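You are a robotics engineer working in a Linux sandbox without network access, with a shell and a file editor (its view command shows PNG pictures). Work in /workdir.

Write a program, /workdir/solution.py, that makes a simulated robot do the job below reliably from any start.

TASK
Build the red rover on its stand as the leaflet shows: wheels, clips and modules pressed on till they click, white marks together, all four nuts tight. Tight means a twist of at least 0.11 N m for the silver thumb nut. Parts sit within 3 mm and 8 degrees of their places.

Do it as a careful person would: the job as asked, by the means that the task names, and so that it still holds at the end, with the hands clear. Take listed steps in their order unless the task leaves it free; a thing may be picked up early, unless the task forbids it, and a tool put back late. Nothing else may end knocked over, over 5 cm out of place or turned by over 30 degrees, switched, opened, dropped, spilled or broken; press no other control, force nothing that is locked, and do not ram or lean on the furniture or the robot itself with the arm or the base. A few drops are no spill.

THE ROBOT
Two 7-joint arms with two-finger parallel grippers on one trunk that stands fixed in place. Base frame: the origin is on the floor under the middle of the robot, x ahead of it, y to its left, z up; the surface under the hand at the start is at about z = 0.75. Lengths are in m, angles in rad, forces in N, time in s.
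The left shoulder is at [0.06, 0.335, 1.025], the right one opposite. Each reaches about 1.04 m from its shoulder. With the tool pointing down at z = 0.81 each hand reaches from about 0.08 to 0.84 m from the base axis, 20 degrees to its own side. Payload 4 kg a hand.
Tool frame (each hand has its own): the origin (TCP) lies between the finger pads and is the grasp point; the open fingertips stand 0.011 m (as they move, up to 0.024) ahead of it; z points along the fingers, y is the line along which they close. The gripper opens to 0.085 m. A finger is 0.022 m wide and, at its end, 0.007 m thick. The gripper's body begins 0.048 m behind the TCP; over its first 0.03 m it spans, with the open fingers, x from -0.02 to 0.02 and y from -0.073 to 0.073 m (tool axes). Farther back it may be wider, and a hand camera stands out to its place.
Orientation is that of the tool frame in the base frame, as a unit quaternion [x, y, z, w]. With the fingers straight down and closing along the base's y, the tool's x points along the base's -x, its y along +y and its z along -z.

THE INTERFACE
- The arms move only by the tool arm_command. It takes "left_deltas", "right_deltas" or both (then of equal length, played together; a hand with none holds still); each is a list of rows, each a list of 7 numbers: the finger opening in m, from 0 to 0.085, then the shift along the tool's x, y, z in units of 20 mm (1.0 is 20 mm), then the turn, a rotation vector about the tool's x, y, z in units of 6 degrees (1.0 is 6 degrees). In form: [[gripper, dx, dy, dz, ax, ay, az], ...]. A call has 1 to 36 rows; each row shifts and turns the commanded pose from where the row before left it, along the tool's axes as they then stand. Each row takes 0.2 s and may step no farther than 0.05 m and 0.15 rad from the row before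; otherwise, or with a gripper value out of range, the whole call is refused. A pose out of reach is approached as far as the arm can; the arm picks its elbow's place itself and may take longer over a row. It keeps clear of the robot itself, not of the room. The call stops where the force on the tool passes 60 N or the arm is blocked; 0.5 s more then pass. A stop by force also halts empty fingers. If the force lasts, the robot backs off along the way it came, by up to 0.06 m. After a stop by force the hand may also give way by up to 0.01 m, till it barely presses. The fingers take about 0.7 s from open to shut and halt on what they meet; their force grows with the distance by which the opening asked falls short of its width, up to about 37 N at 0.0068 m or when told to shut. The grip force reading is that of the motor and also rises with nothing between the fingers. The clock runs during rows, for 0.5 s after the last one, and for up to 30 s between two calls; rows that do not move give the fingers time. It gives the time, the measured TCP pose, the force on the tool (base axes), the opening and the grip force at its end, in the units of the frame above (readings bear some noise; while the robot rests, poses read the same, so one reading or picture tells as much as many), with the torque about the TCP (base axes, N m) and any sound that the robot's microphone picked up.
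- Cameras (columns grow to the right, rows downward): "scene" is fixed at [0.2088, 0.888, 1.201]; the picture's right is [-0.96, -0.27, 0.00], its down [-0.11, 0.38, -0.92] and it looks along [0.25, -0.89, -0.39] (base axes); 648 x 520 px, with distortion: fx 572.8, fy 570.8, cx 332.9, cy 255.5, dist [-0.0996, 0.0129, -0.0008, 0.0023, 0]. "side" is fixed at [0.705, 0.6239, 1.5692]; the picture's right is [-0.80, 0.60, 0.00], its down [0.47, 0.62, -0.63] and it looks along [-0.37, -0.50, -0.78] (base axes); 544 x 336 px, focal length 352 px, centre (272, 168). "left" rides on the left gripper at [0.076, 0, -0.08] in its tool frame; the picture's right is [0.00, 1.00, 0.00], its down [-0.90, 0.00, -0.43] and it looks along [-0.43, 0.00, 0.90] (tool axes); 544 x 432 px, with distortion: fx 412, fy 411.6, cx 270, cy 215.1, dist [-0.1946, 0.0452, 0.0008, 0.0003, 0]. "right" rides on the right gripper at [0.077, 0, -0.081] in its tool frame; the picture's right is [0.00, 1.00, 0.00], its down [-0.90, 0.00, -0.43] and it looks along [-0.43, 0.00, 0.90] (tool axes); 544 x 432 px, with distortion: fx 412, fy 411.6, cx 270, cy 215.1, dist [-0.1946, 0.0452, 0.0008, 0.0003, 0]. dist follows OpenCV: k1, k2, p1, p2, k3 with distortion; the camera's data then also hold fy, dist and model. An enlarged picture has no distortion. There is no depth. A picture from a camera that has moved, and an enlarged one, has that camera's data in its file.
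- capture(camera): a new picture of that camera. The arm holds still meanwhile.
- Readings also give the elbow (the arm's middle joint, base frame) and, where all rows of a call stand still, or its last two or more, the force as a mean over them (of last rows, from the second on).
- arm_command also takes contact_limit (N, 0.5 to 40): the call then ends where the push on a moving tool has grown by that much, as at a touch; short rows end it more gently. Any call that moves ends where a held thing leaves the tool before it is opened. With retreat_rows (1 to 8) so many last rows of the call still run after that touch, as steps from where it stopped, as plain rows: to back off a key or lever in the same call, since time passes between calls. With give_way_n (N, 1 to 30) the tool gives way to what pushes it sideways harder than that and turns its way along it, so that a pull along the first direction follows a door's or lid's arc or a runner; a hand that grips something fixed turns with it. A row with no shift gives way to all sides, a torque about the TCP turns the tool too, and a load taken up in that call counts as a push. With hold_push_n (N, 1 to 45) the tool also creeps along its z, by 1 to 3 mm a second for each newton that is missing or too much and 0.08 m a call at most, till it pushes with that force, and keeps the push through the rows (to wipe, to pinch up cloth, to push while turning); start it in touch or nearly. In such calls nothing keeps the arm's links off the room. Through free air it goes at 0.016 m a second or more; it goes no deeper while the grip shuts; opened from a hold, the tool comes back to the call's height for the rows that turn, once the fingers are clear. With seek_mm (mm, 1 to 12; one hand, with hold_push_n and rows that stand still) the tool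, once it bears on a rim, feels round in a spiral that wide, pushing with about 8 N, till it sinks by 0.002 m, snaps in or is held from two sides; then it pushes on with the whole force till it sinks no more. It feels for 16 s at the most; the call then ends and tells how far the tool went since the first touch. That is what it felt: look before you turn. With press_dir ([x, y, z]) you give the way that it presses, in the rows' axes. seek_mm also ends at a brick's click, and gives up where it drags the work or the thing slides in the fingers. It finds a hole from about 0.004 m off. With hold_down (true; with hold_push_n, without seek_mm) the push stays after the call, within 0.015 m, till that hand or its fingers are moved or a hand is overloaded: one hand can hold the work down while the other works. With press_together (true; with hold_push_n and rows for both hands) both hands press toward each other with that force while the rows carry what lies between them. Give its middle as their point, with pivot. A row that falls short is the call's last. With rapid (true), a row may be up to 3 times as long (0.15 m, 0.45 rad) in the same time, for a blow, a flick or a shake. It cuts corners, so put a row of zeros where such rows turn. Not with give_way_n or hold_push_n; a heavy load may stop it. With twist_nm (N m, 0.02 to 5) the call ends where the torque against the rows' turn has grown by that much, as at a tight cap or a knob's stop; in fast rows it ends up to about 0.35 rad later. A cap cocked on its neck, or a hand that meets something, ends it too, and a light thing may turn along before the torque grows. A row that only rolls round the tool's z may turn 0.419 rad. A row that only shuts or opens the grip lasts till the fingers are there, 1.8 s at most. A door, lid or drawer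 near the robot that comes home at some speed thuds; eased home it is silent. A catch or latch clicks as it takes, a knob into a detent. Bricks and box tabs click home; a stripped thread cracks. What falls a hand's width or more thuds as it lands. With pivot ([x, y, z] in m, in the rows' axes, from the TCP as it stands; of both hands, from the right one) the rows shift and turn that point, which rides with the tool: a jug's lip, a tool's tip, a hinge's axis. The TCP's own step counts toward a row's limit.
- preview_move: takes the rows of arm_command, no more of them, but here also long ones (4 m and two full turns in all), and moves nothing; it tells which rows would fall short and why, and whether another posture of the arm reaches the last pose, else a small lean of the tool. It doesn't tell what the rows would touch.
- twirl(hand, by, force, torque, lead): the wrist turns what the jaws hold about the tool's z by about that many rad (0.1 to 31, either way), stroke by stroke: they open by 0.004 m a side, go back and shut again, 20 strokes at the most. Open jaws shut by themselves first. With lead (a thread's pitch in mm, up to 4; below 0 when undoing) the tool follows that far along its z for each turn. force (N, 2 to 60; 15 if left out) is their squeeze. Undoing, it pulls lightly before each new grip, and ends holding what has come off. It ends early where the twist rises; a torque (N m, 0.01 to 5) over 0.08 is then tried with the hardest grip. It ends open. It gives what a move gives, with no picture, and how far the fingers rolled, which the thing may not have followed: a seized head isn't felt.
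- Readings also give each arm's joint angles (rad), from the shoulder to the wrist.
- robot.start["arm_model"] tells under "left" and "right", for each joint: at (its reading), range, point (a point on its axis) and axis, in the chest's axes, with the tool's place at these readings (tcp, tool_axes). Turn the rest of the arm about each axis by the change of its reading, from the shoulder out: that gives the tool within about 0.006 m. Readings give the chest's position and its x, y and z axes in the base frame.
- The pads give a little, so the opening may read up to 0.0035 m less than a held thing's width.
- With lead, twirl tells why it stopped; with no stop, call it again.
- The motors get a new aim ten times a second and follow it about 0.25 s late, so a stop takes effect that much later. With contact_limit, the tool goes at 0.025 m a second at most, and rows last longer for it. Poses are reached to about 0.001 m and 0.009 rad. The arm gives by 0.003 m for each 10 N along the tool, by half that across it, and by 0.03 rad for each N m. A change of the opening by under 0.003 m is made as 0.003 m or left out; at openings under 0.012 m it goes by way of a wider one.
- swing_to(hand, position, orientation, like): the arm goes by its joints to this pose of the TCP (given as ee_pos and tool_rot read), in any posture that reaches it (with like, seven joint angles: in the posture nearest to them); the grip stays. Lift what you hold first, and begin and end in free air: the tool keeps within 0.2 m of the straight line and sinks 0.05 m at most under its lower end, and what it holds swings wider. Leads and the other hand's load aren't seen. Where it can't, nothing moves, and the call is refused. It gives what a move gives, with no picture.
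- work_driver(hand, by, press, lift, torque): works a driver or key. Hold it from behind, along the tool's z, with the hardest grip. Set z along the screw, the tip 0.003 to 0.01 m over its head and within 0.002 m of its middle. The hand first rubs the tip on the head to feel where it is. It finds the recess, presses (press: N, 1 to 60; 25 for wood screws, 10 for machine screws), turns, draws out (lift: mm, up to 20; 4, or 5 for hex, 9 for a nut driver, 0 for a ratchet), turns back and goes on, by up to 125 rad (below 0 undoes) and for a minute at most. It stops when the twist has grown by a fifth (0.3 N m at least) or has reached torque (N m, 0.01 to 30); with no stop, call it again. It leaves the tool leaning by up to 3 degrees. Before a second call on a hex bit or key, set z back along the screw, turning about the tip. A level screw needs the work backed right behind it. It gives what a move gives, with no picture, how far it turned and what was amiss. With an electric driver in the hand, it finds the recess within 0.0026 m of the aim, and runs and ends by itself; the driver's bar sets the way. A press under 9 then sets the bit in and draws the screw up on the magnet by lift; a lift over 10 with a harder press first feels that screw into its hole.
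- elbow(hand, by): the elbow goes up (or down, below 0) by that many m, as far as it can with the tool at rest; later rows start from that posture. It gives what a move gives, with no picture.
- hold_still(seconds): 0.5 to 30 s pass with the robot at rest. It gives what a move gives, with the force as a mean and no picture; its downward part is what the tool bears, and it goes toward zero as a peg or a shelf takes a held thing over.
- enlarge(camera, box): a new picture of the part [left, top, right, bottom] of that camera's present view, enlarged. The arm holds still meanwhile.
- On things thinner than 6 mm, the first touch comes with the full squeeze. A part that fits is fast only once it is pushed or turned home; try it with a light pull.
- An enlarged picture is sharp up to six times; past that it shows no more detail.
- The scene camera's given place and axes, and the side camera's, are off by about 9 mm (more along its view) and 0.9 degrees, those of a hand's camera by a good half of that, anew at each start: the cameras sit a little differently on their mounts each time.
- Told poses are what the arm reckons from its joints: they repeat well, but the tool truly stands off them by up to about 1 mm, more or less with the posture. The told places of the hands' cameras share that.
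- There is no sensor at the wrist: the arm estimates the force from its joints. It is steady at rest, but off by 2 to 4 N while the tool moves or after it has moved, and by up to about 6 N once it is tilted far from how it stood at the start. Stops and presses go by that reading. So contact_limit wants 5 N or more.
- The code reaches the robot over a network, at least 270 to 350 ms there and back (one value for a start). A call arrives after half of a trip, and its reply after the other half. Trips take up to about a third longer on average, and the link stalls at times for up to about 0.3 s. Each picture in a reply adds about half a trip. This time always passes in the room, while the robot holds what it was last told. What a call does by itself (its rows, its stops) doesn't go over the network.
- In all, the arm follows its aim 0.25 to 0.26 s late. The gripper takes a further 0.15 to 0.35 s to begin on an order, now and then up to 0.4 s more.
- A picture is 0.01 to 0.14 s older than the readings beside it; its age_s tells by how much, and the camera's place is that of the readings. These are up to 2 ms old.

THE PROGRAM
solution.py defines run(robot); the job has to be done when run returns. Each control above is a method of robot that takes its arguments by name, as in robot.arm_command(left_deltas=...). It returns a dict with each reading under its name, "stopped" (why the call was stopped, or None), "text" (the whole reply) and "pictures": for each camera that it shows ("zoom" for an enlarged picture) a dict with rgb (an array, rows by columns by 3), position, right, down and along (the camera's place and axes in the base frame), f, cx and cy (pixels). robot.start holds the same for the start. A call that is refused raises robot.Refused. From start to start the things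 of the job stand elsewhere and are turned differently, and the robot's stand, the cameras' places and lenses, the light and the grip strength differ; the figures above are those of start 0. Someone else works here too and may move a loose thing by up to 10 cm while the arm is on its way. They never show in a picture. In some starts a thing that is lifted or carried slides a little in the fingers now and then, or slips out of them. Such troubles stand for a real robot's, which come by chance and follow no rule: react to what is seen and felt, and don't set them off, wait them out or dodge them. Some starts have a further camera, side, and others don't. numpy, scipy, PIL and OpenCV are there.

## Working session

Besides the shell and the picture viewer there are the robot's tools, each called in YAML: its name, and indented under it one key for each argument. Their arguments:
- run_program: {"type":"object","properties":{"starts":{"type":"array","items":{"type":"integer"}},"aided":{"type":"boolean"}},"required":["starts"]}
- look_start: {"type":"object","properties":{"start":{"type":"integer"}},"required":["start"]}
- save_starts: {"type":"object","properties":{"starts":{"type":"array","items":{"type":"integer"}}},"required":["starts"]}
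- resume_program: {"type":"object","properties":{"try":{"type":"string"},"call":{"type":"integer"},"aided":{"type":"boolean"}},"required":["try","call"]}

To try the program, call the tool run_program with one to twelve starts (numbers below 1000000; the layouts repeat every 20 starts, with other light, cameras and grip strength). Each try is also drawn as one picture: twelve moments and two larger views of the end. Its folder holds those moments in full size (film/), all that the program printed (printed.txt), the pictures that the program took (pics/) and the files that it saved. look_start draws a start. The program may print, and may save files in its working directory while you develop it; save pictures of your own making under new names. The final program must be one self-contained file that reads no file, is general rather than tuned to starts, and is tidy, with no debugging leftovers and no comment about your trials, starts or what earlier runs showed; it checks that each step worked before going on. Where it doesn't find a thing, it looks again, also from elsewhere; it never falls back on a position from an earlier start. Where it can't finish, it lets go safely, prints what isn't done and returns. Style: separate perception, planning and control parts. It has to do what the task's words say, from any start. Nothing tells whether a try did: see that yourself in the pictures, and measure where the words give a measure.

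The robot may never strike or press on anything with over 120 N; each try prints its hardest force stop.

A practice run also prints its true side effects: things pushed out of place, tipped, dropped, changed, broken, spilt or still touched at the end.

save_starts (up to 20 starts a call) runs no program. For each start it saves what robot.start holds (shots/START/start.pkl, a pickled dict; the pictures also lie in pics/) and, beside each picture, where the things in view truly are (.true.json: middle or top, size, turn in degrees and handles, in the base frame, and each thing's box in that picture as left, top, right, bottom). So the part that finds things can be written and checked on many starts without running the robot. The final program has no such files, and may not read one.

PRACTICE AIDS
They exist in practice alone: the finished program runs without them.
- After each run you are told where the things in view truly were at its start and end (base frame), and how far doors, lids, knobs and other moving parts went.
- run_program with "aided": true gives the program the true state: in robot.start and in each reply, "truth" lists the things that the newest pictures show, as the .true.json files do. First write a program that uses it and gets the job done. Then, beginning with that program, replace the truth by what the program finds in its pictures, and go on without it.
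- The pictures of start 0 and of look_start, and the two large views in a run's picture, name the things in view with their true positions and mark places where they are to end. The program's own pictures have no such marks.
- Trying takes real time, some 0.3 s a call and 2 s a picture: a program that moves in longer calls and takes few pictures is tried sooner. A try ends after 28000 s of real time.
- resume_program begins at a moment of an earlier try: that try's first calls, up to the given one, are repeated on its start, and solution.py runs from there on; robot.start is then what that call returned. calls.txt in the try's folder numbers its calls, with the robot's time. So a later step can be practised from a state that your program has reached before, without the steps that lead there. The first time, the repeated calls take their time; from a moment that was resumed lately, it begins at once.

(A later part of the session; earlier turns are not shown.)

```bash
cd /workdir; cat src/a_base.py
```

```text
import functools
import itertools
import math
from dataclasses import dataclass, field

import cv2
import numpy as np
from scipy.spatial import ConvexHull
from scipy.spatial.transform import Rotation

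MM = 1e-3
DEG = math.pi / 180
X, Y, Z = np.eye(3)


# ======================================================================================
# Geometry: rigid transforms and solids made of convex pieces
# ======================================================================================

def unit(v):
    v = np.asarray(v, float)
    return v / np.linalg.norm(v)


def rot(vector):
    """Rotation matrix of a rotation vector."""
    return cv2.Rodrigues(np.asarray(vector, float))[0]


def rotvec(matrix):
    return Rotation.from_matrix(matrix[:3, :3]).as_rotvec()


def pose(position=(0, 0, 0), rotation=None):
    T = np.eye(4)
    T[:3, 3] = position
    if rotation is not None:
        T[:3, :3] = rotation
    return T


def turn(vector):
    return pose(rotation=rot(vector))


def inv(T):
    return pose(-T[:3, :3].T @ T[:3, 3], T[:3, :3].T)


def apply(T, points):
    return np.asarray(points) @ T[:3, :3].T + T[:3, 3]


def shifted(T, offset):
    return pose(T[:3, 3] + offset, T[:3, :3])


def nudged(T, twist):
    """T shifted by twist[:3] and turned about its own origin by twist[3:], both in outer axes."""
    return pose(T[:3, 3] + twist[:3], rot(twist[3:]) @ T[:3, :3])


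def twist_between(A, B):
    """The twist that nudges A into B."""
    return np.r_[B[:3, 3] - A[:3, 3], rotvec(B[:3, :3] @ A[:3, :3].T)]


def gap_between(A, B):
    """Distance and angle between two poses."""
    twist = twist_between(A, B)
    return np.linalg.norm(twist[:3]), np.linalg.norm(twist[3:])


def heading(T):
    return math.atan2(T[1, 0], T[0, 0])


def wrap(angle):
    return (angle + math.pi) % (2 * math.pi) - math.pi


def cross(a, b):
    a, b = np.asarray(a), np.asarray(b)
    return a[..., [1, 2, 0]] * b[..., [2, 0, 1]] - a[..., [2, 0, 1]] * b[..., [1, 2, 0]]


def box(x, y, z, paint, bevel=0.0):
    """A box over three (low, high) spans in mm, with its edges bevelled."""
    spans = np.sort(np.array([x, y, z], float), axis=1)
    signs = np.array(list(itertools.product((-1, 1), repeat=3)))
    corners = spans.mean(1) + signs * (spans[:, 1] - spans[:, 0]) / 2
    if bevel:
        corners = np.vstack([corners - signs * bevel * (1 - axis) for axis in np.eye(3)])
    return corners, paint


def lathe(profile, paint, at=(0, 0, 0), axis=2, sides=24):
    """A convex turned piece from (radius, height) pairs in mm."""
    a = np.arange(sides) * 2 * math.pi / sides
    points = np.vstack([np.c_[r * np.cos(a), r * np.sin(a), np.full(sides, h)] for r, h in profile])
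    return np.roll(points, axis - 2, axis=1) + at, paint


def disc(radius, span, paint, **placing):
    return lathe([(radius, span[0]), (radius, span[1])], paint, **placing)


def wall(axis, inner, outer, span, height, lead, paint, foot=0.0):
    """An upright wall across the x (0) or y (1) axis whose inner top edge is a lead-in."""
    lip = inner + math.copysign(lead[0], outer - inner)
    section = [(inner, foot), (outer, foot), (outer, height), (lip, height), (inner, height - lead[1])]
    points = np.array([(a, s, h) for a, h in section for s in span], float)
    return (points[:, [1, 0, 2]] if axis else points), paint


def socket(middle, half_x, half_y, thick, height, lead, paint):
    """Four walls round a rectangular seat that lies on the x axis."""
    walls = []
    for s in (-1, 1):
        walls.append(wall(0, middle + s * half_x, middle + s * (half_x + thick),
                          (-half_y - thick, half_y + thick), height, lead, paint))
        walls.append(wall(1, s * half_y, s * (half_y + thick),
                          (middle - half_x - thick, middle + half_x + thick), height, lead, paint))
    return walls


class Solid:
    """A rigid shape: the union of painted convex pieces (given in mm, kept in m)."""

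    CREASE = math.cos(25 * DEG)

    def __init__(self, pieces):
        vertices, planes, edges, paints, starts, owners = [], [], [], [], [], []
        for index, (points, paint) in enumerate(pieces):
            hull = ConvexHull(points * MM)
            _, first, face = np.unique(np.round(hull.equations, 5) + 0.0, axis=0,
                                       return_index=True, return_inverse=True)
            face = face.ravel() + len(planes)
            for i, (corners, others) in enumerate(zip(hull.simplices, hull.neighbors)):
                for k, j in enumerate(others):
                    if i < j and face[i] != face[j]:
                        edges.append((*(np.delete(corners, k) + len(vertices)), face[i], face[j]))
            starts.append(len(planes))
            vertices.extend(points * MM)
            planes.extend(hull.equations[first])
            paints.extend([paint] * len(first))
            owners.extend([index] * len(first))
        self.vertices, self.planes = np.array(vertices), np.array(planes)
        self.edges, self.starts = np.array(edges), np.array(starts)
        self.paints, self.owners = np.array(paints), np.array(owners)
        normals = self.planes[:, :3]
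        self.sharp = (normals[self.edges[:, 2]] * normals[self.edges[:, 3]]).sum(1) < self.CREASE
        self.low, self.high = self.vertices.min(0), self.vertices.max(0)
        self.middle = (self.low + self.high) / 2
        self.radius = np.linalg.norm(self.vertices - self.middle, axis=1).max()

    def cast(self, eye, rays):
        """Range along each ray (inf for a miss) and the face that it hits."""
        slope = (rays @ self.planes[:, :3].T).astype(np.float32)
        slope[np.abs(slope) < 1e-9] = 1e-9
        ranges = -(self.planes[:, :3] @ eye + self.planes[:, 3]).astype(np.float32) / slope
        entries = np.where(slope < 0, ranges, -np.inf)
        enter = np.maximum.reduceat(entries, self.starts, axis=1)
        leave = np.minimum.reduceat(np.where(slope > 0, ranges, np.inf), self.starts, axis=1)
        enter[(enter >= leave) | (enter <= 0)] = np.inf
        piece = enter.argmin(1)
        face = np.where(self.owners == piece[:, None], entries, -np.inf).argmax(1)
        return enter[np.arange(len(rays)), piece].astype(float), face

    def distance(self, points):
        """Signed distance of points from the solid (a lower bound off its corners)."""
        heights = points @ self.planes[:, :3].T + self.planes[:, 3]
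        return np.maximum.reduceat(heights, self.starts, axis=1).min(1)

    def wire(self):
        """Points along the edges, close enough to stand for the solid in a contact test."""
        ends = self.vertices[self.edges[:, :2]]
        counts = np.ceil(np.linalg.norm(ends[:, 1] - ends[:, 0], axis=1) / (self.radius / 30 + 2 * MM))
        points = np.vstack([np.linspace(a, b, int(n) + 1) for (a, b), n in zip(ends, counts)])
        return points[np.unique(np.round(points / (1.5 * MM)), axis=0, return_index=True)[1]]

    def box_distance(self, points):
        """Distance of points from the bounding box."""
        return np.linalg.norm(np.maximum(np.abs(points - self.middle) - (self.high - self.middle), 0), axis=1)


def clearance(a, Ta, b, Tb, far):
    """Distance between two placed solids (below 0 if they overlap), or `far` if it is more."""
    if np.linalg.norm(apply(Ta, a.middle) - apply(Tb, b.middle)) > a.radius + b.radius + far:
        return far
    b_in_a = inv(Ta) @ Tb
    least = far
    for solid, points in ((a, apply(b_in_a, b.wire)), (b, apply(inv(b_in_a), a.wire))):
        points = points[solid.box_distance(points) < least]
        if len(points):
            least = min(least, solid.distance(points).min())
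    return least
```

```bash
cd /workdir; cat src/b_models.py
```

```text
from a_base import *


# ======================================================================================
# Models: the gripper, the kit and the leaflet's steps (lengths in mm)
# ======================================================================================

BARE, RED, YELLOW, BLUE, ORANGE, GREEN, CYAN, BLACK, WHITE, STEEL, GREY, HOLE = range(12)

PAD_HALF_WIDTH = 11 * MM
PAD_LENGTH = 37 * MM
FULLY_OPEN = 0.085
CAMERA_IN_TOOL = pose([0.0765, 0, -0.0805], np.c_[Y, unit([-0.903, 0, -0.43]), unit([-0.43, 0, 0.903])])


def fingertip(opening):
    """How far the fingertips stand ahead of the TCP at this opening."""
    return math.sqrt(0.05715 ** 2 - (opening / 2 - 0.0058) ** 2) - 0.03285


def finger_pieces(opening):
    w, tip = opening / 2 / MM, fingertip(opening) / MM
    joint = (60.5 + 7.5 * min(1.0, w / 28), -61 - 27 * (w / 42.5) ** 1.1)
    links = [(w + 1, tip - 38, 13.5), (w + 15, tip - 38, 13.5), (w + 27, tip - 41, 13.5), (w + 31, tip - 49, 18),
             (w + 1, tip - 50, 18), (*joint, 19.5), (joint[0] - 8, joint[1] - 8, 19.5), (6, -78, 19.5)]
    pieces = []
    for s in (-1, 1):
        pieces += [box((-11, 11), (s * w, s * (w + 7.3)), (tip - 38, tip), BLACK),
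                   box((-8.5, 8.5), (s * (w + 7), s * (w + 13.5)), (tip - 40, tip - 6), BLACK),
                   (np.array([(e * x, s * y, z) for y, z, x in links for e in (-1, 1)]), BLACK)]
    return pieces


@functools.cache
def fingers(opening_mm):
    return Solid(finger_pieces(opening_mm * MM))


PALM = Solid([
    (np.array([(e * x, s * y, z) for x, y, z in ((20, 18, -48), (20, 42, -78), (20, 42, -102))
               for e in (-1, 1) for s in (-1, 1)], float), BLACK),
    disc(39, (-135, -97), BLACK, sides=10),
    box((-55, -30), (-30, 30), (-119, -81), BLACK),
    (np.array([(x, y, z) for x, z in ((98, -102), (86, -77), (60, -89), (73, -115), (36, -123), (36, -110))
               for y in (-15, 15)], float), BLACK),
    box((30, 80), (-48, 48), (-166, -131), WHITE)])
WRIST = Solid([disc(50, (-355, -133), WHITE, sides=10)])

LEAD_IN = (1.45, 1.55)
STUDS = [(x, y) for x in (-86, 86) for y in (-48, 48)]
MOTOR_SEAT, CLIP_SEAT, AXLE = (-33.5, 46, 11.2), (-36, 46, 0), (-55, 66, 11.2)
BATTERY_SEAT, LINE_SEAT = 22, 82
CONTROLLER_SEAT, BEACON_SEAT, SONAR_SEAT = -52, 42, 83
SPACER_LENGTH, DECK_THICKNESS = 42, 4
TRAY_LEVEL, BENCH_LEVEL = -25.6 * MM, -30.6 * MM


def mark(x, half_y, top):
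    return box(x, (-half_y, half_y), (top - 0.3, top + 0.2), WHITE)


def chassis_pieces():
    pieces = [box((-100, 100), (-63, 63), (-4, 0), RED, 0.5), mark((92.4, 96.7), 6.1, 0)]
    pieces += socket(BATTERY_SEAT, 34.4, 17.4, 2.4, 6.9, LEAD_IN, BLACK)
    pieces += socket(LINE_SEAT, 6.4, 22.4, 2.4, 5.9, LEAD_IN, BLACK)
    x, y, _ = MOTOR_SEAT
    for side, end in itertools.product((-1, 1), repeat=2):
        pieces.append(wall(0, x + end * 33, x + end * 35.9, (side * (y - 12.4), side * (y + 12.4)), 8.6, LEAD_IN, BLACK))
        pieces += [wall(1, side * y + end * 9.8, side * y + end * 12.4, span, 5.7, LEAD_IN, BLACK)
                   for span in ((x - 33, -42.9), (-29.1, -13.1))]
    for at in STUDS:
        pieces += [disc(2.35, (0, 41.2), GREY, at=(*at, 0), sides=16),
                   lathe([(2.5, 41.2), (2.5, 52.7), (1.5, 54.4)], STEEL, at=(*at, 0), sides=16)]
    return pieces


def motor_pieces():
    at = (AXLE[0] - MOTOR_SEAT[0], 0, 0)
    return [box((-32.5, 4.6), (-11.2, 11.2), (-9.5, 9.5), YELLOW, 2),
            box((4.5, 9.5), (-11.2, 11.2), (-9.5, 9.5), YELLOW, 1.1),
            box((9.5, 27.5), (-10.4, 10.4), (-8.6, 8.6), STEEL, 3.8),
            box((27.5, 32.5), (-11.2, 11.2), (-9.5, 9.5), BLACK, 1.1),
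            disc(4.6, (9.5, 19.6), WHITE, at=at, sides=16),
            lathe([(2.7, 19.6), (2.7, 28.4), (1.7, 29.5)], WHITE, at=at, sides=16)]


def clip_pieces():
    legs = [wall(1, s * 9.8, s * 12.8, (-6, 6), 0, (1.25, 2), BLUE, foot=-23)[0] * (1, 1, -1) for s in (-1, 1)]
    return [box((-6, 6), (-12.8, 12.8), (23, 28), BLUE, 1.1)] + [(leg, BLUE) for leg in legs]


def wheel_pieces():
    return [lathe([(26, 0), (28.1, 2.4), (28.1, 19.6), (26, 22)], BLACK, sides=32),
            disc(20, (-0.02, 22.02), YELLOW, sides=32)]


def battery_pieces():
    return [box((-34, 34), (-17, 17), (0, 22), BLACK), box((-25, 25), (-14, 14), (21, 22.1), CYAN)]


def line_sensor_pieces():
    return [box((-6, 6), (-22, 22), (0, 10.5), BLACK), box((-8, 8), (-24, 24), (10.5, 12.5), GREEN),
            mark((3.5, 7.8), 7, 12.5)] + [
            box((-5.6, 1.6), (y - 3.6, y + 3.6), (12.5, 16.3), BLUE, 0.7) for y in (-15, 0, 15)]


def spacer_pieces():
    return [disc(6.5, (0, SPACER_LENGTH), WHITE), disc(2.9, (-0.02, SPACER_LENGTH + 0.02), HOLE, sides=16)]


def nut_pieces():
    return [disc(6, (0, 5), STEEL), disc(11, (5, 14), STEEL), disc(2.8, (-0.02, 14.02), HOLE, sides=16)]


def deck_pieces():
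    pieces = [box((-100, 100), (-63, 63), (-DECK_THICKNESS, 0), BLACK), box((-7, 7), (-25, 25), (0, 20), ORANGE, 2.9),
              mark((92.2, 96.5), 6.1, 0), mark((-27.7, -23.4), 6.1, 0),
              disc(13.1, (0, 6), GREY, at=(BEACON_SEAT, 0, 0))]
    pieces += socket(CONTROLLER_SEAT, 20.4, 25.4, 2.4, 6, LEAD_IN, GREY)
    pieces += socket(SONAR_SEAT, 5.4, 18.4, 2.4, 6, LEAD_IN, GREY)
    return pieces + [disc(3.7, (-1, 0.02), HOLE, at=(*at, 0), sides=16) for at in STUDS]


def beacon_pieces():
    return [disc(10, (0, 10.5), BLACK), lathe([(10, 10.5), (10, 26), (8.4, 30.5), (3.6, 33.7)], ORANGE)]


def sonar_pieces():
    pieces = [box((-5, 5), (-18, 18), (0, 8), BLACK), box((-5, 3), (-22.5, 22.5), (8, 29), BLUE, 1.2),
              mark((-1, 3.1), 7, 29)]
    for y in (-13, 13):
        pieces += [disc(8.05, (3, 12), STEEL, at=(0, y, 18.8), axis=0, sides=16),
                   disc(6.55, (3, 12.1), BLACK, at=(0, y, 18.8), axis=0, sides=16)]
    return pieces


def controller_pieces():
    return [box((-20, 20), (-25, 25), (0, 10.4), BLACK), box((-22, 22), (-27.5, 27.5), (10.4, 12), BLUE),
            box((-9, 5), (-7, 7), (12, 14), BLACK), box((-21.5, -10.5), (9, 21), (12, 18), STEEL, 0.8),
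            mark((17.1, 21.2), 7, 12)]


CHASSIS = Solid(chassis_pieces())
```

```bash
cd /workdir; cat src/c_vision.py
```

```text
from b_models import *


# ======================================================================================
# Perception: fitting the models' edges to pictures
# ======================================================================================

HUES = {RED: (2, 14, 0.22), YELLOW: (50, 14, 0.25), BLUE: (222, 17, 0.30),
        ORANGE: (26, 12, 0.42), GREEN: (130, 40, 0.15), CYAN: (182, 16, 0.25)}
TINT = np.zeros((12, 3))
for _paint, _rgb in {RED: (1, 0, 0), YELLOW: (1, 0.8, 0), BLUE: (0, 0.3, 1), ORANGE: (1, 0.45, 0),
                     GREEN: (0, 1, 0.2), CYAN: (0, 1, 1)}.items():
    TINT[_paint] = unit(np.array(_rgb) - np.mean(_rgb))
SHADE = np.zeros(12)
SHADE[[BLACK, HOLE, WHITE]] = -0.6, -1.0, 1.0
EDGE_BINS = 8


def ramp(value, low, high):
    return np.clip((value - low) / (high - low), 0, 1)


class View:
    """A picture, the place of its camera, and what of the robot stands in it."""

    def __init__(self, picture, correction=None, bias=(0, 0, 0), blockers=()):
        u, _, vt = np.linalg.svd(np.c_[picture["right"], picture["down"], picture["along"]])
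        self.told = pose(picture["position"], u @ vt)
        self.T = shifted(self.told if correction is None else self.told @ correction, bias)
        self.f = np.array([picture["f"], picture.get("fy", picture["f"])], float)
        self.centre = np.array([picture["cx"], picture["cy"]], float)
        self.dist = np.array(picture["dist"], float) if "dist" in picture else None
        self.rgb = np.ascontiguousarray(picture["rgb"][..., :3])
        self.size = np.array(self.rgb.shape[1::-1])
        self.blockers = list(blockers)

    def reduced(self, factor):
        """The same view with fewer pixels."""
        if factor > 0.8:
            return self
        size = np.maximum(np.round(self.size * factor), 16).astype(int)
        small = View.__new__(View)
        small.told, small.T, small.dist, small.blockers, small.size = self.told, self.T, self.dist, self.blockers, size
        small.rgb = cv2.resize(self.rgb, tuple(size), interpolation=cv2.INTER_AREA)
        small.f, small.centre = self.f * size / self.size, (self.centre + 0.5) * size / self.size - 0.5
        return small

    @property
    def eye(self):
        return self.T[:3, 3]

    def project(self, points):
        local = (np.asarray(points) - self.eye) @ self.T[:3, :3]
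        p = local[..., :2] / np.maximum(local[..., 2:], 0.01)
        if self.dist is not None:
            k1, k2, p1, p2, k3 = self.dist
            r2 = np.minimum((p * p).sum(-1, keepdims=True), 4)
            p = (p * (1 + r2 * (k1 + r2 * (k2 + r2 * k3))) + 2 * p * (p @ [p2, p1])[..., None] + r2 * [p2, p1])
        return p * self.f + self.centre

    def on_level(self, pixel, z):
        """The point at height z that shows at this pixel."""
        p = (np.asarray(pixel, float) - self.centre) / self.f
        if self.dist is not None:
            p = cv2.undistortPoints(p.reshape(1, 1, 2), np.eye(3), self.dist).ravel()
        ray = self.T[:3, :3] @ np.r_[p, 1]
        return self.eye + ray * (z - self.eye[2]) / min(ray[2], -0.05)

    def scale(self, point):
        """Pixels for each metre at this point."""
        return self.f[0] / max(0.02, (point - self.eye) @ self.T[:3, 2])

    def inside(self, pixels, border=3):
        return ((pixels >= border) & (pixels <= self.size - 1 - border)).all(-1)

    def hidden(self, points, others=(), slack=0.5 * MM):
        """Which points lie behind the fingers or the other (solid, pose) pairs."""
        rays = points - self.eye
        ranges = np.linalg.norm(rays, axis=1)
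        rays = rays / ranges[:, None]
        hidden = np.zeros(len(points), bool)
        for solid, T in [*self.blockers, *others]:
            toward = apply(T, solid.middle) - self.eye
            along = rays @ toward
            near = np.flatnonzero((toward @ toward - along ** 2 < solid.radius ** 2) & (along - solid.radius < ranges))
            if len(near):
                hidden[near] |= solid.cast(apply(inv(T), self.eye), rays[near] @ T[:3, :3])[0] < ranges[near] - slack
        return hidden

    def shows(self, points, others=(), border=3):
        points = np.atleast_2d(points)
        return self.inside(self.project(points), border) & ~self.hidden(points, others)

    def smooth(self):
        return cv2.GaussianBlur(self.rgb.astype(np.float32) / 255, (0, 0), 0.8)

    def grain(self):
        """The size of the brightness steps that noise alone makes."""
        steps = np.linalg.norm(self.smooth[::3, 1:] - self.smooth[::3, :-1], axis=2)
        return max(0.003, float(np.median(steps)))

    def paints(self):
        """For each paint, how well each pixel agrees with it (0 to 1)."""
        hue, saturation, value = cv2.split(cv2.cvtColor(self.smooth, cv2.COLOR_RGB2HSV))
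        maps = np.zeros((12, *hue.shape), np.float32)
        for paint, (middle, width, least) in HUES.items():
            off = np.abs((hue - middle + 180) % 360 - 180)
            maps[paint] = (ramp(off, width + 5, width - 3) * ramp(saturation, least - 0.06, least + 0.08)
                           * ramp(value * saturation, 0.03, 0.07))
        plain = np.maximum(ramp(saturation, 0.4, 0.25), ramp(value * saturation, 0.09, 0.05))
        usual = np.median(value)
        maps[[STEEL, GREY]] = plain
        maps[WHITE] = plain * ramp(value, 0.7 * usual, min(0.9, 1.3 * usual))
        maps[BLACK] = plain * (0.6 + 0.4 * ramp(value, usual, 0.6 * usual))
        maps[HOLE] = 0.5 + 0.5 * ramp(value, usual, 0.6 * usual)
        return maps

    def edge_maps(self):
        """For each direction across an edge, how clearly each pixel lies on one (0 to 1)."""
        gx, gy = (cv2.Sobel(self.smooth, cv2.CV_32F, dx, 1 - dx, scale=1 / 8) for dx in (1, 0))
        xx, xy, yy = (gx * gx).sum(2), (gx * gy).sum(2), (gy * gy).sum(2)
        steps = [np.sqrt(np.maximum(c * c * xx + 2 * c * s * xy + s * s * yy, 0))
                 for c, s in ((math.cos(a), math.sin(a)) for a in np.arange(EDGE_BINS) * math.pi / EDGE_BINS)]
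        maps = []
        for k, across in enumerate(steps):
            excess = np.maximum(across - 1.5 * steps[k - EDGE_BINS // 2] - self.grain, 0)
            maps.append(excess / (excess + 0.02 + 2 * self.grain))
        return np.array(maps, np.float32)


@dataclass
class Outline:
    """Sample points on the edges of a solid that a view should show."""
    points: np.ndarray
    tangents: np.ndarray
    paints: np.ndarray
    weights: np.ndarray

    def project(self, T, view):
        """World points, their pixels, and the unit normals from the first paint to the second."""
        world = apply(T, self.points)
        pixels = view.project(world)
        along = view.project(world + 1e-4 * self.tangents @ T[:3, :3].T) - pixels
        along /= np.linalg.norm(along, axis=1, keepdims=True) + 1e-12
        return world, pixels, along[:, ::-1] * (-1, 1)


def outline_of(solid, T, view, others=(), most=400):
    eye = apply(inv(T), view.eye)
    facing = solid.planes[:, :3] @ eye + solid.planes[:, 3] > 0
    a, b = facing[solid.edges[:, 2]], facing[solid.edges[:, 3]]
    ends = solid.vertices[solid.edges[(a != b) | (a & b & solid.sharp), :2]]
    pixels = view.project(apply(T, ends))
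    lengths = np.minimum(np.linalg.norm(pixels[:, 1] - pixels[:, 0], axis=1), 1500)
    lengths[((pixels < 0).all(1) | (pixels > view.size).all(1)).any(1)] = 0
    reach = np.cumsum(lengths)
    stations = np.arange(0.7, reach[-1], max(2.5, reach[-1] / (1.6 * most)))
    index = np.searchsorted(reach, stations)
    spans = ends[index, 1] - ends[index, 0]
    points = ends[index, 1] - spans * ((reach[index] - stations) / lengths[index])[:, None]
    keep = view.shows(apply(T, points), others)
    points, tangents = points[keep], spans[keep] / np.linalg.norm(spans[keep], axis=1, keepdims=True)

    rays = points - eye
    ranges = np.linalg.norm(rays, axis=1)
    rays /= ranges[:, None]
    aside = cross(rays, tangents)
    sine = np.linalg.norm(aside, axis=1)
    aside *= (1 / view.f[0] / (sine + 1e-9))[:, None]
    hits, faces = (r.reshape(4, -1) for r in
                   solid.cast(eye, np.vstack([rays + k * aside for k in (-1.2, 1.2, -0.02, 0.02)])))
    paints = np.where(np.isfinite(hits[:2]), solid.paints[faces[:2]], BARE)
    bend = (solid.planes[faces[0], :3] * solid.planes[faces[1], :3]).sum(1)
    border = paints[0] != paints[1]
    keep = (hits[2:].min(0) > ranges - 0.3 * MM) & (sine > 0.15) & (border | ((bend < 0.8) & (paints[0] != BARE)))
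    weights = np.where(border, 1.0, np.where(bend < 0.4, 0.5, 0.2))
    return Outline(points[keep], tangents[keep], paints.T[keep], weights[keep])


def find_edges(view, outline, pixels, normals, reach):
    """Offset along each normal to the picture's best matching edge, and how clear that is (0 to 1)."""
    step = 0.5 if reach <= 6 else 1.0
    offsets = np.arange(-reach - 2, reach + 2.01, step)
    profile = 0
    for shift in (-1.5, 0, 1.5):
        at = ((pixels + shift * normals[:, ::-1] * (1, -1))[:, None]
              + offsets[:, None] * normals[:, None]).astype(np.float32)
        profile = profile + cv2.remap(view.smooth, at[..., 0], at[..., 1], cv2.INTER_CUBIC,
                                      borderMode=cv2.BORDER_REPLICATE) / 3
    slope = np.linalg.norm(profile[:, 2:] - profile[:, :-2], axis=2) / (2 * step)
    k = int(2 / step)
    before, after = profile[:, :-2 * k], profile[:, 2 * k:]
    peak, lower, upper = (slope[:, k - 1 + s:slope.shape[1] - k + 1 + s] for s in (0, -1, 1))

    def tint(rgb):
        return (rgb - rgb.mean(2, keepdims=True)) / (rgb.max(2, keepdims=True) + 0.1)

    first, second = outline.paints.T
    hue_step = ((tint(after) - tint(before)) * (TINT[second] - TINT[first])[:, None]).sum(2)
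    shade_step = (after - before).mean(2) * (SHADE[second] - SHADE[first])[:, None]
    agreement = np.clip(0.7 + 0.6 * np.tanh(hue_step / 0.1) + 0.3 * np.tanh(shade_step / 0.05), 0.05, 1.0)
    excess = np.maximum(peak - 1.5 * view.grain, 0)
    clear = np.where((peak >= upper) & (peak > lower), excess / (excess + 0.008 + view.grain), 0) * agreement
    best = (clear * np.exp(-0.5 * (offsets[k:-k] / (0.8 * reach)) ** 2)).argmax(1)
    rows = np.arange(len(best))
    a, b, c = lower[rows, best], peak[rows, best], upper[rows, best]
    fine = np.clip(0.5 * (a - c) / np.minimum(a - 2 * b + c, -1e-6), -0.5, 0.5)
    return offsets[k:-k][best] + fine * step, clear[rows, best]


def edge_equations(view, outline, T, reach):
    """Normal equations for the twist of T that brings the outline onto the picture's edges."""
    if len(outline.points) < 6:
        return np.zeros((6, 6)), np.zeros(6)
    world, pixels, normals = outline.project(T, view)
    offsets, clear = find_edges(view, outline, pixels, normals, reach)
    weights = outline.weights * clear ** 2 / (1 + (offsets / (0.4 * reach)) ** 2) / max(1.0, reach / 2) ** 2
    push = np.stack([((view.project(world + 1e-5 * axis) - pixels) * normals).sum(1) / 1e-5 for axis in (X, Y, Z)], 1)
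    J = np.c_[push, cross(world - T[:3, 3], push)]
    return J.T @ (J * weights[:, None]), J.T @ (weights * offsets)


def spread(shift, angle, axes=None):
    """Weight matrix of a pose that is known to within these shifts and angles along the given axes."""
    frame = np.kron(np.eye(2), np.eye(3) if axes is None else axes)
    sigmas = np.r_[np.broadcast_to(shift, 3), np.broadcast_to(angle, 3)]
    return frame @ np.diag(4 / sigmas ** 2) @ frame.T


def fit_pose(solid, T, views, prior, reach, others=(), expected=None, most=400):
    """Refine a pose, first seeking edges `reach` metres off; `prior` holds it near the expected one."""
    expected = T if expected is None else expected
    widest = max(view.scale(apply(T, solid.middle)) for view in views) * reach
    rounds = max(0, math.ceil(math.log(max(widest, 2) / 2, 1.4))) + 3
    outlines = None
    for index in range(rounds):
        if index % 3 == 0:
            outlines = [outline_of(solid, T, view, others, most) for view in views]
        H, g = prior.copy(), prior @ twist_between(T, expected)
        for view, outline in zip(views, outlines):
            pixels = view.scale(apply(T, solid.middle)) * reach / 1.4 ** index
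            dH, dg = edge_equations(view, outline, T, int(np.clip(round(pixels), 2, 40)))
            H, g = H + dH, g + dg
        T = nudged(T, np.linalg.solve(H, g))
    return T


def face_points(solid, T, view, others=(), across=12):
    """Points spread over the visible faces of a solid, and their paints."""
    eye = apply(inv(T), view.eye)
    toward = unit(solid.middle - eye)
    u = unit(cross(toward, [0.3, 0.5, 0.8]))
    frame = np.array([u, cross(toward, u)])
    flat = (solid.vertices - solid.middle) @ frame.T
    grid = np.stack(np.meshgrid(*(np.linspace(a, b, 2 * across + 1)[1::2] for a, b in zip(flat.min(0), flat.max(0)))), -1)
    rays = solid.middle + grid.reshape(-1, 2) @ frame - eye
    ranges, faces = solid.cast(eye, rays)
    hit = np.isfinite(ranges)
    points = eye + rays[hit] * ranges[hit, None]
    keep = view.shows(apply(T, points), others)
    return points[keep], solid.paints[faces[hit]][keep], keep.mean() if len(keep) else 0.0


def support(solid, T, view, others=()):
    """How well the picture bears out this pose (0 to 1), and what share of the solid it shows."""
    outline = outline_of(solid, T, view, others)
    points, paints, share = face_points(solid, T, view, others, across=16)
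    if len(outline.points) < 10 or len(points) < 5:
        return 0.0, 0.0
    _, pixels, normals = outline.project(T, view)
    slack = max(1.0, 0.2 * MM * view.scale(apply(T, solid.middle)))
    offsets, clear = find_edges(view, outline, pixels, normals, math.ceil(2 * slack))
    edges = np.average(clear * np.exp(-0.5 * (offsets / slack) ** 2), weights=outline.weights)
    u, v = np.round(view.project(apply(T, points))).astype(int).T
    colours = view.paints[paints, v, u].mean()
    return float(edges * (0.35 + 0.65 * colours)), float(share)


def joint_support(solid, T, views, others=()):
    """The support of all views together, each counted by how much of the solid it shows."""
    scores, shares = np.array([support(solid, T, view, others) for view in views]).T
    return float(scores @ shares ** 2 / (shares @ shares + 0.1 * (1 - shares.max())))


def sweep(solid, T, view, radius, others=()):
    """Slide a solid over the level round T: the scores on a grid, and the grid's offsets."""
    step = 1.6 / view.scale(T[:3, 3])
    line = np.arange(-math.ceil(radius / step), math.ceil(radius / step) + 1) * step
    grid = np.stack(np.meshgrid(line, line), -1).astype(np.float32)
    outline = outline_of(solid, T, view, others, most=110)
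    if len(outline.points) < 12:
        return np.zeros(grid.shape[:2]), grid

    def gather(maps, layers, world):
        pixels = view.project(world)
        slopes = np.stack([view.project(world + 5e-3 * axis) - view.project(world - 5e-3 * axis) for axis in (X, Y)]) / 1e-2
        u, v = (np.clip((grid @ slopes[..., k].astype(np.float32) + np.float32(0.5) + pixels[:, k].astype(np.float32))
                        .astype(np.int32), 0, view.size[k] - 1) for k in (0, 1))
        return maps.ravel()[(layers * view.size[1] + v) * view.size[0] + u]

    world, _, normals = outline.project(T, view)
    bins = np.round(np.arctan2(normals[:, 1], normals[:, 0]) / math.pi * EDGE_BINS).astype(int) % EDGE_BINS
    scores = gather(view.edge_maps, bins, world) @ (outline.weights / outline.weights.sum())
    points, paints, _ = face_points(solid, T, view, others, across=8)
    if len(points):
        scores = scores * (0.25 + 0.75 * gather(view.paints, paints, apply(T, points)).mean(-1))
    return scores, grid


def calibrate(views, T, correction):
    """Fit the chassis and the hand camera's seat on its mount to views from several sides."""
    level = spread([0.05, 0.05, 0.02], [0.002, 0.002, 0.3])
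    firmness = spread(0.012, 0.02)
    looseness = np.linalg.inv(spread(0.4 * MM, 0.5 * MM))
    for reach in (22, 18, 14, 10, 8, 6, 4, 3, 2, 2):
        H, g = np.zeros((12, 12)), np.zeros(12)
        H[:6, :6], H[6:, 6:] = level, firmness
        g[:6] = level @ twist_between(T, pose(T[:3, 3], rot(heading(T) * Z)))
        g[6:] = -firmness @ np.r_[correction[:3, 3], rotvec(correction)]
        for view in views:
            view.T = view.told @ correction
            dH, dg = edge_equations(view, outline_of(CHASSIS, T, view, most=600), T, reach)
            softened = np.linalg.inv(np.eye(6) + dH @ looseness)
            R = view.told[:3, :3]
            lever = np.cross(np.eye(3), T[:3, 3] - view.eye)
            J = np.c_[np.eye(6), -np.block([[R, -lever @ R], [np.zeros((3, 3)), R]])]
            H, g = H + J.T @ softened @ dH @ J, g + J.T @ softened @ dg
        step = np.linalg.solve(H, g)
        T, correction = nudged(T, step[:6]), nudged(correction, step[6:])
    for view in views:
        view.T = view.told @ correction
    return T, correction
```

```bash
cd /workdir; cat dev/kin0.py; cat dev/t1.py; cat dev/logm.py; cat dev/mont.py; cat solution.py | tail -60
```

```text
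class Chain:
    def __init__(s,model,chest):
        s.at=np.array(model['at']);s.lim=np.array(model['range']);s.pt=apply(chest,model['point']);s.ax=np.array(model['axis'])@chest[:3,:3].T
        s.ax/=np.linalg.norm(s.ax,axis=1)[:,None]
        u,_,vt=np.linalg.svd(np.array(model['tool_axes']).T);s.home=chest@pose(model['tcp'],u@vt)
        s.K=np.array([np.cross(np.eye(3),a) for a in s.ax]);s.K2=s.K@s.K
    def fk(s,q):
        q=np.atleast_2d(q);n=len(q);R=np.tile(np.eye(3),(n,1,1));t=np.zeros((n,3));P=np.zeros((n,7,3));A=np.zeros((n,7,3))
        d=q-s.at;sn,cs=np.sin(d)[...,None,None],1-np.cos(d)[...,None,None]
        for j in range(7):
            P[:,j]=R@s.pt[j]+t;A[:,j]=R@s.ax[j]
            R=R@(np.eye(3)+sn[:,j]*s.K[j]+cs[:,j]*s.K2[j]);t=P[:,j]-R@s.pt[j]
        T=np.tile(np.eye(4),(n,1,1));T[:,:3,:3]=R@s.home[:3,:3];T[:,:3,3]=R@s.home[:3,3]+t
        return T,P,A
    def ik(s,G,q,it=40,pull=.2):
        G=np.asarray(G).reshape(-1,4,4);q=np.array(np.broadcast_to(q,(len(G),7)))
        for i in range(it):
            T,P,A=s.fk(q)
            e=np.c_[G[:,:3,3]-T[:,:3,3],.3*Rotation.from_matrix(G[:,:3,:3]@T[:,:3,:3].transpose(0,2,1)).as_rotvec()]
            J=np.concatenate([cross(A,T[:,None,:3,3]-P),.3*A],2).transpose(0,2,1)
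            z=np.zeros_like(q);z[:,2]=-pull*q[:,2]*(i<it-4)
            dq=z+(J.transpose(0,2,1)@np.linalg.solve(J@J.transpose(0,2,1)+1e-4*np.eye(6),(e-(J@z[...,None])[...,0])[...,None]))[...,0]
            dq*=np.minimum(1,.4/np.maximum(np.abs(dq).max(1),1e-9))[:,None];q=q+dq;q[:,6]=wrap(q[:,6]);q=np.clip(q,s.lim[:,0]+.03,s.lim[:,1]-.03) if i>it//2 else np.c_[np.clip(q[:,:6],s.lim[:6,0]+.03,s.lim[:6,1]-.03),q[:,6]]
        return q,np.linalg.norm(e,axis=1)
DOWN=np.diag([-1.,1,-1]);CAM=np.array([0.0765,0,-0.0805]);ALONG=unit([-0.43,0,0.903])
def toolR(yaw,tilt): return rot([0,0,yaw*DEG])@rot([0,-tilt*DEG,0])@DOWN
LOG=[]
import pickle
class H:
    def __init__(s,robot,n):
        s.r=robot;s.n=n;st=robot.start;s.c=Chain(st['arm_model'][n],pose(st['chest position']));s.upd(st);s.g=.085
    def upd(s,r): s.last=r;s.T=pose(r[s.n+'_ee_pos'],Rotation.from_quat(r[s.n+'_tool_rot']).as_matrix());s.q=np.array(r[s.n+'_joint angles'])
    def swing(s,G,verbose=False):
        q,e=s.c.ik(G,[0,.5,0,1.4,0,1.2,0])
        if e[0]>.002: print('no ik',s.n,np.round(G[:3,3],2));return False
        t=s.last['clock']
        try: r=s.r.swing_to(hand=s.n,position=G[:3,3].tolist(),orientation=Rotation.from_matrix(G[:3,:3]).as_quat().tolist(),like=q[0].tolist())
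        except s.r.Refused as x: print('refused',x,np.round(q[0],2));return False
        q0=s.q;s.upd(r)
        if verbose: print('swing dt %.1f'%(r['clock']-t),'dqmax %.2f'%abs(q[0]-q0).max(),'q-like',np.round(s.q-q[0],2),'err',np.round(twist_between(s.T,G)*1e3,1),'fk',np.round((s.c.fk(s.q)[0][0,:3,3]-s.T[:3,3])*1e3,1),r['stopped'])
        return True
    def line(s,G,g=None,still=0,**k):
        if g is not None: s.g=g
        tw=twist_between(s.T,G);n=int(max(1,np.ceil(np.linalg.norm(tw[:3])/.04),np.ceil(np.linalg.norm(tw[3:])/.13)));rows=[];C=s.T
        for i in range(1,n+1):
            N=nudged(s.T,tw*i/n);d=inv(C)@N;rows.append([s.g,*(d[:3,3]/.02).tolist(),*(rotvec(d)/DEG/6).tolist()]);C=N
        r=s.r.arm_command(**{s.n+'_deltas':rows+[[s.g,0,0,0,0,0,0]]*still},**k);s.upd(r);return r
    def shot(s,P,size,tag):
        v=apply(inv(s.T),P)-CAM;z=v@ALONG;u=270+412*v[1]/z;w=215+412*(v@np.array([-0.903,0,-0.43]))/z
        if size is None: pic=s.r.capture(camera=s.n)['pictures'][s.n]
        else:
            k=412*size/z/2;pic=s.r.enlarge(camera=s.n,box=[int(max(0,u-k)),int(max(0,w-k*.8)),int(min(543,u+k)),int(min(431,w+k*.8))])['pictures']['zoom']
        LOG.append(dict(tag=tag,hand=s.n,T=s.T,q=s.q,pic=pic));pickle.dump(LOG,open('log.pkl','wb'))
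def viewpose(P,yaw,theta,d):
    R=toolR(yaw,theta-25.5);return pose(np.array(P)-d*(R@ALONG)-R@CAM,R)
import sys,pickle,time;sys.path[:0]=['/workdir/src']
from c_vision import *
L=pickle.load(open('/workdir/runs/006_start5/log.pkl','rb'))
for h in('right','left'):
    vs=[View(e['pic'],blockers=[(fingers(85),e['T'])]) for e in L if e['tag']=='chassis' and e['hand']==h]
    t=time.time();T,c=calibrate(vs,pose([.555,-.125,.781],rot([0,0,3.12])),np.eye(4));print(T[:3,3].round(4),rotvec(T).round(4),c[:3,3].round(4),rotvec(c).round(4),time.time()-t,[np.round(support(CHASSIS,T,v),2) for v in vs])
import sys,pickle,numpy as np
from PIL import Image,ImageDraw
L=pickle.load(open(sys.argv[1]+'/log.pkl','rb'));cols=int(sys.argv[2]);sc=float(sys.argv[3])
idx=[]
for t in sys.argv[4:]:
    idx+= [int(t)] if t.isdigit() else [i for i,e in enumerate(L) if e['tag']==t]
w,h=int(544*sc),int(436*sc)
M=Image.new('RGB',(w*cols,h*((len(idx)+cols-1)//cols)))
for k,i in enumerate(idx):
    im=Image.fromarray(L[i]['pic']['rgb']);im=im.resize((int(im.width*sc),int(im.height*sc)),Image.LANCZOS)
    M.paste(im,((k%cols)*w,(k//cols)*h));ImageDraw.Draw(M).text(((k%cols)*w+3,(k//cols)*h+3),str(i),fill=(255,0,255))
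M.save('/workdir/view/a.png')
import sys
from PIL import Image, ImageDraw
# usage: mont.py out cols scale rot files...
out,cols,sc,rot=sys.argv[1],int(sys.argv[2]),float(sys.argv[3]),int(sys.argv[4])
ims=[Image.open(f).convert('RGB') for f in sys.argv[5:]]
ims=[i.rotate(rot,expand=True).resize((int(i.width*sc),int(i.height*sc)),Image.LANCZOS) for i in ims]
w=max(i.width for i in ims);h=max(i.height for i in ims)
M=Image.new('RGB',(w*cols,h*((len(ims)+cols-1)//cols)))
for k,i in enumerate(ims):
    M.paste(i,((k%cols)*w,(k//cols)*h)); ImageDraw.Draw(M).text(((k%cols)*w+3,(k//cols)*h+3),sys.argv[5+k].split('/')[-1][:-4],fill=(255,0,255))
M.save(out)
DOWN=np.diag([-1.,1,-1]);CAM=np.array([0.0765,0,-0.0805]);ALONG=unit([-0.43,0,0.903])
def toolR(yaw,tilt): return rot([0,0,yaw*DEG])@rot([0,-tilt*DEG,0])@DOWN
LOG=[]
import pickle
class H:
    def __init__(s,robot,n):
        s.r=robot;s.n=n;st=robot.start;s.c=Chain(st['arm_model'][n],pose(st['chest position']));s.upd(st);s.g=.085
    def upd(s,r): s.last=r;s.T=pose(r[s.n+'_ee_pos'],Rotation.from_quat(r[s.n+'_tool_rot']).as_matrix());s.q=np.array(r[s.n+'_joint angles'])
    def swing(s,G,verbose=False):
        q,e=s.c.ik(G,[0,.5,0,1.4,0,1.2,0])
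        if e[0]>.002: print('no ik',s.n,np.round(G[:3,3],2));return False
        t=s.last['clock']
        try: r=s.r.swing_to(hand=s.n,position=G[:3,3].tolist(),orientation=Rotation.from_matrix(G[:3,:3]).as_quat().tolist(),like=q[0].tolist())
        except s.r.Refused as x: print('refused',x,np.round(q[0],2));return False
        q0=s.q;s.upd(r)
        if verbose: print('swing dt %.1f'%(r['clock']-t),'dqmax %.2f'%abs(q[0]-q0).max(),'q-like',np.round(s.q-q[0],2),'err',np.round(twist_between(s.T,G)*1e3,1),'fk',np.round((s.c.fk(s.q)[0][0,:3,3]-s.T[:3,3])*1e3,1),r['stopped'])
        return True
    def line(s,G,g=None,still=0,**k):
        if g is not None: s.g=g
        tw=twist_between(s.T,G);n=int(max(1,np.ceil(np.linalg.norm(tw[:3])/.04),np.ceil(np.linalg.norm(tw[3:])/.13)));rows=[];C=s.T
        for i in range(1,n+1):
            N=nudged(s.T,tw*i/n);d=inv(C)@N;rows.append([s.g,*(d[:3,3]/.02).tolist(),*(rotvec(d)/DEG/6).tolist()]);C=N
        r=s.r.arm_command(**{s.n+'_deltas':rows+[[s.g,0,0,0,0,0,0]]*still},**k);s.upd(r);return r
    def shot(s,P,size,tag):
        v=apply(inv(s.T),P)-CAM;z=v@ALONG;u=270+412*v[1]/z;w=215+412*(v@np.array([-0.903,0,-0.43]))/z
        if size is None: pic=s.r.capture(camera=s.n)['pictures'][s.n]
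        else:
            k=412*size/z/2;pic=s.r.enlarge(camera=s.n,box=[int(max(0,u-k)),int(max(0,w-k*.8)),int(min(543,u+k)),int(min(431,w+k*.8))])['pictures']['zoom']
        LOG.append(dict(tag=tag,hand=s.n,T=s.T,q=s.q,pic=pic));pickle.dump(LOG,open('log.pkl','wb'))
def viewpose(P,yaw,theta,d):
    R=toolR(yaw,theta-25.5);return pose(np.array(P)-d*(R@ALONG)-R@CAM,R)
def run(robot):
    R,L=H(robot,'right'),H(robot,'left')
    C=np.array([0.56,-0.13,0.785])
    L.swing(pose([0.35,0.45,1.1],toolR(-90,0)),1)
    for yaw,th in [(0,20),(-90,10),(-180,20),(-270,45),(0,55)]:
        if R.swing(viewpose(C,yaw,th,.3),1): R.shot(C,None,'chassis')
    q=R.q;R.line(shifted(R.T,[0,0,.001]),still=10);print('drift',R.q-q)
    R.line(shifted(R.T,[0,0,.05]));print('drift',R.q-q)
    for yaw,th in [(0,15),(-60,55),(-270,55)]:
        for k,P,s in [('sonar',[0.505,-0.355,0.76],.09),('deck',[0.607,-0.548,0.773],.25),('ctl',[0.565,-0.315,0.76],.1)]:
            if R.swing(viewpose(P,yaw,th,.3)): R.shot(P,s,k)
    R.swing(pose([0.4,-0.4,1.1],toolR(-90,0)),1)
    for yaw,th in [(0,30),(-90,20),(-60,55),(-270,25),(-150,30)]:
        if L.swing(viewpose(C+[-.03,.08,0],yaw,th,.3),1): L.shot(C,None,'chassis')
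    for yaw,th in [(0,15),(-90,65),(-270,55)]:
        for k,P,s in [('battery',[0.565,0.085,0.766],.1),('line',[0.405,0.0,0.757],.09),('spacer',[0.435,0.134,0.776],.07),('nut',[0.624,0.131,0.762],.06)]:
            if L.swing(viewpose(P,yaw,th,.3)): L.shot(P,s,k)
    L.swing(pose([0.4,0.4,1.1],toolR(-90,0)),1)
    G=pose([0.45,-0.2,0.93],toolR(-90,0))
    R.swing(G,1)
    P=G[:3,3]+[0,0,.07]
    L.swing(viewpose(P,-90,88,.45),1)
    for yaw in(-90,-180):
        R.swing(pose(G[:3,3],toolR(yaw,0)))
        for g in(.085,.05,.022,0.0) if yaw==-90 else (.0,):
            r=R.line(R.T,g=g,still=2);L.shot(P,.27,'grip');LOG[-1].update(G=R.T,w=r['right_grip_width']);print(g,r['right_grip_width'],r['right_grip_force'])
            if yaw==-90: R.shot(P,None,'own');LOG[-1].update(G=R.T,w=r['right_grip_width'])
        L.shot(P,None,'arm');LOG[-1].update(G=R.T,w=r['right_grip_width'])
    pickle.dump(LOG,open('log.pkl','wb'))
```

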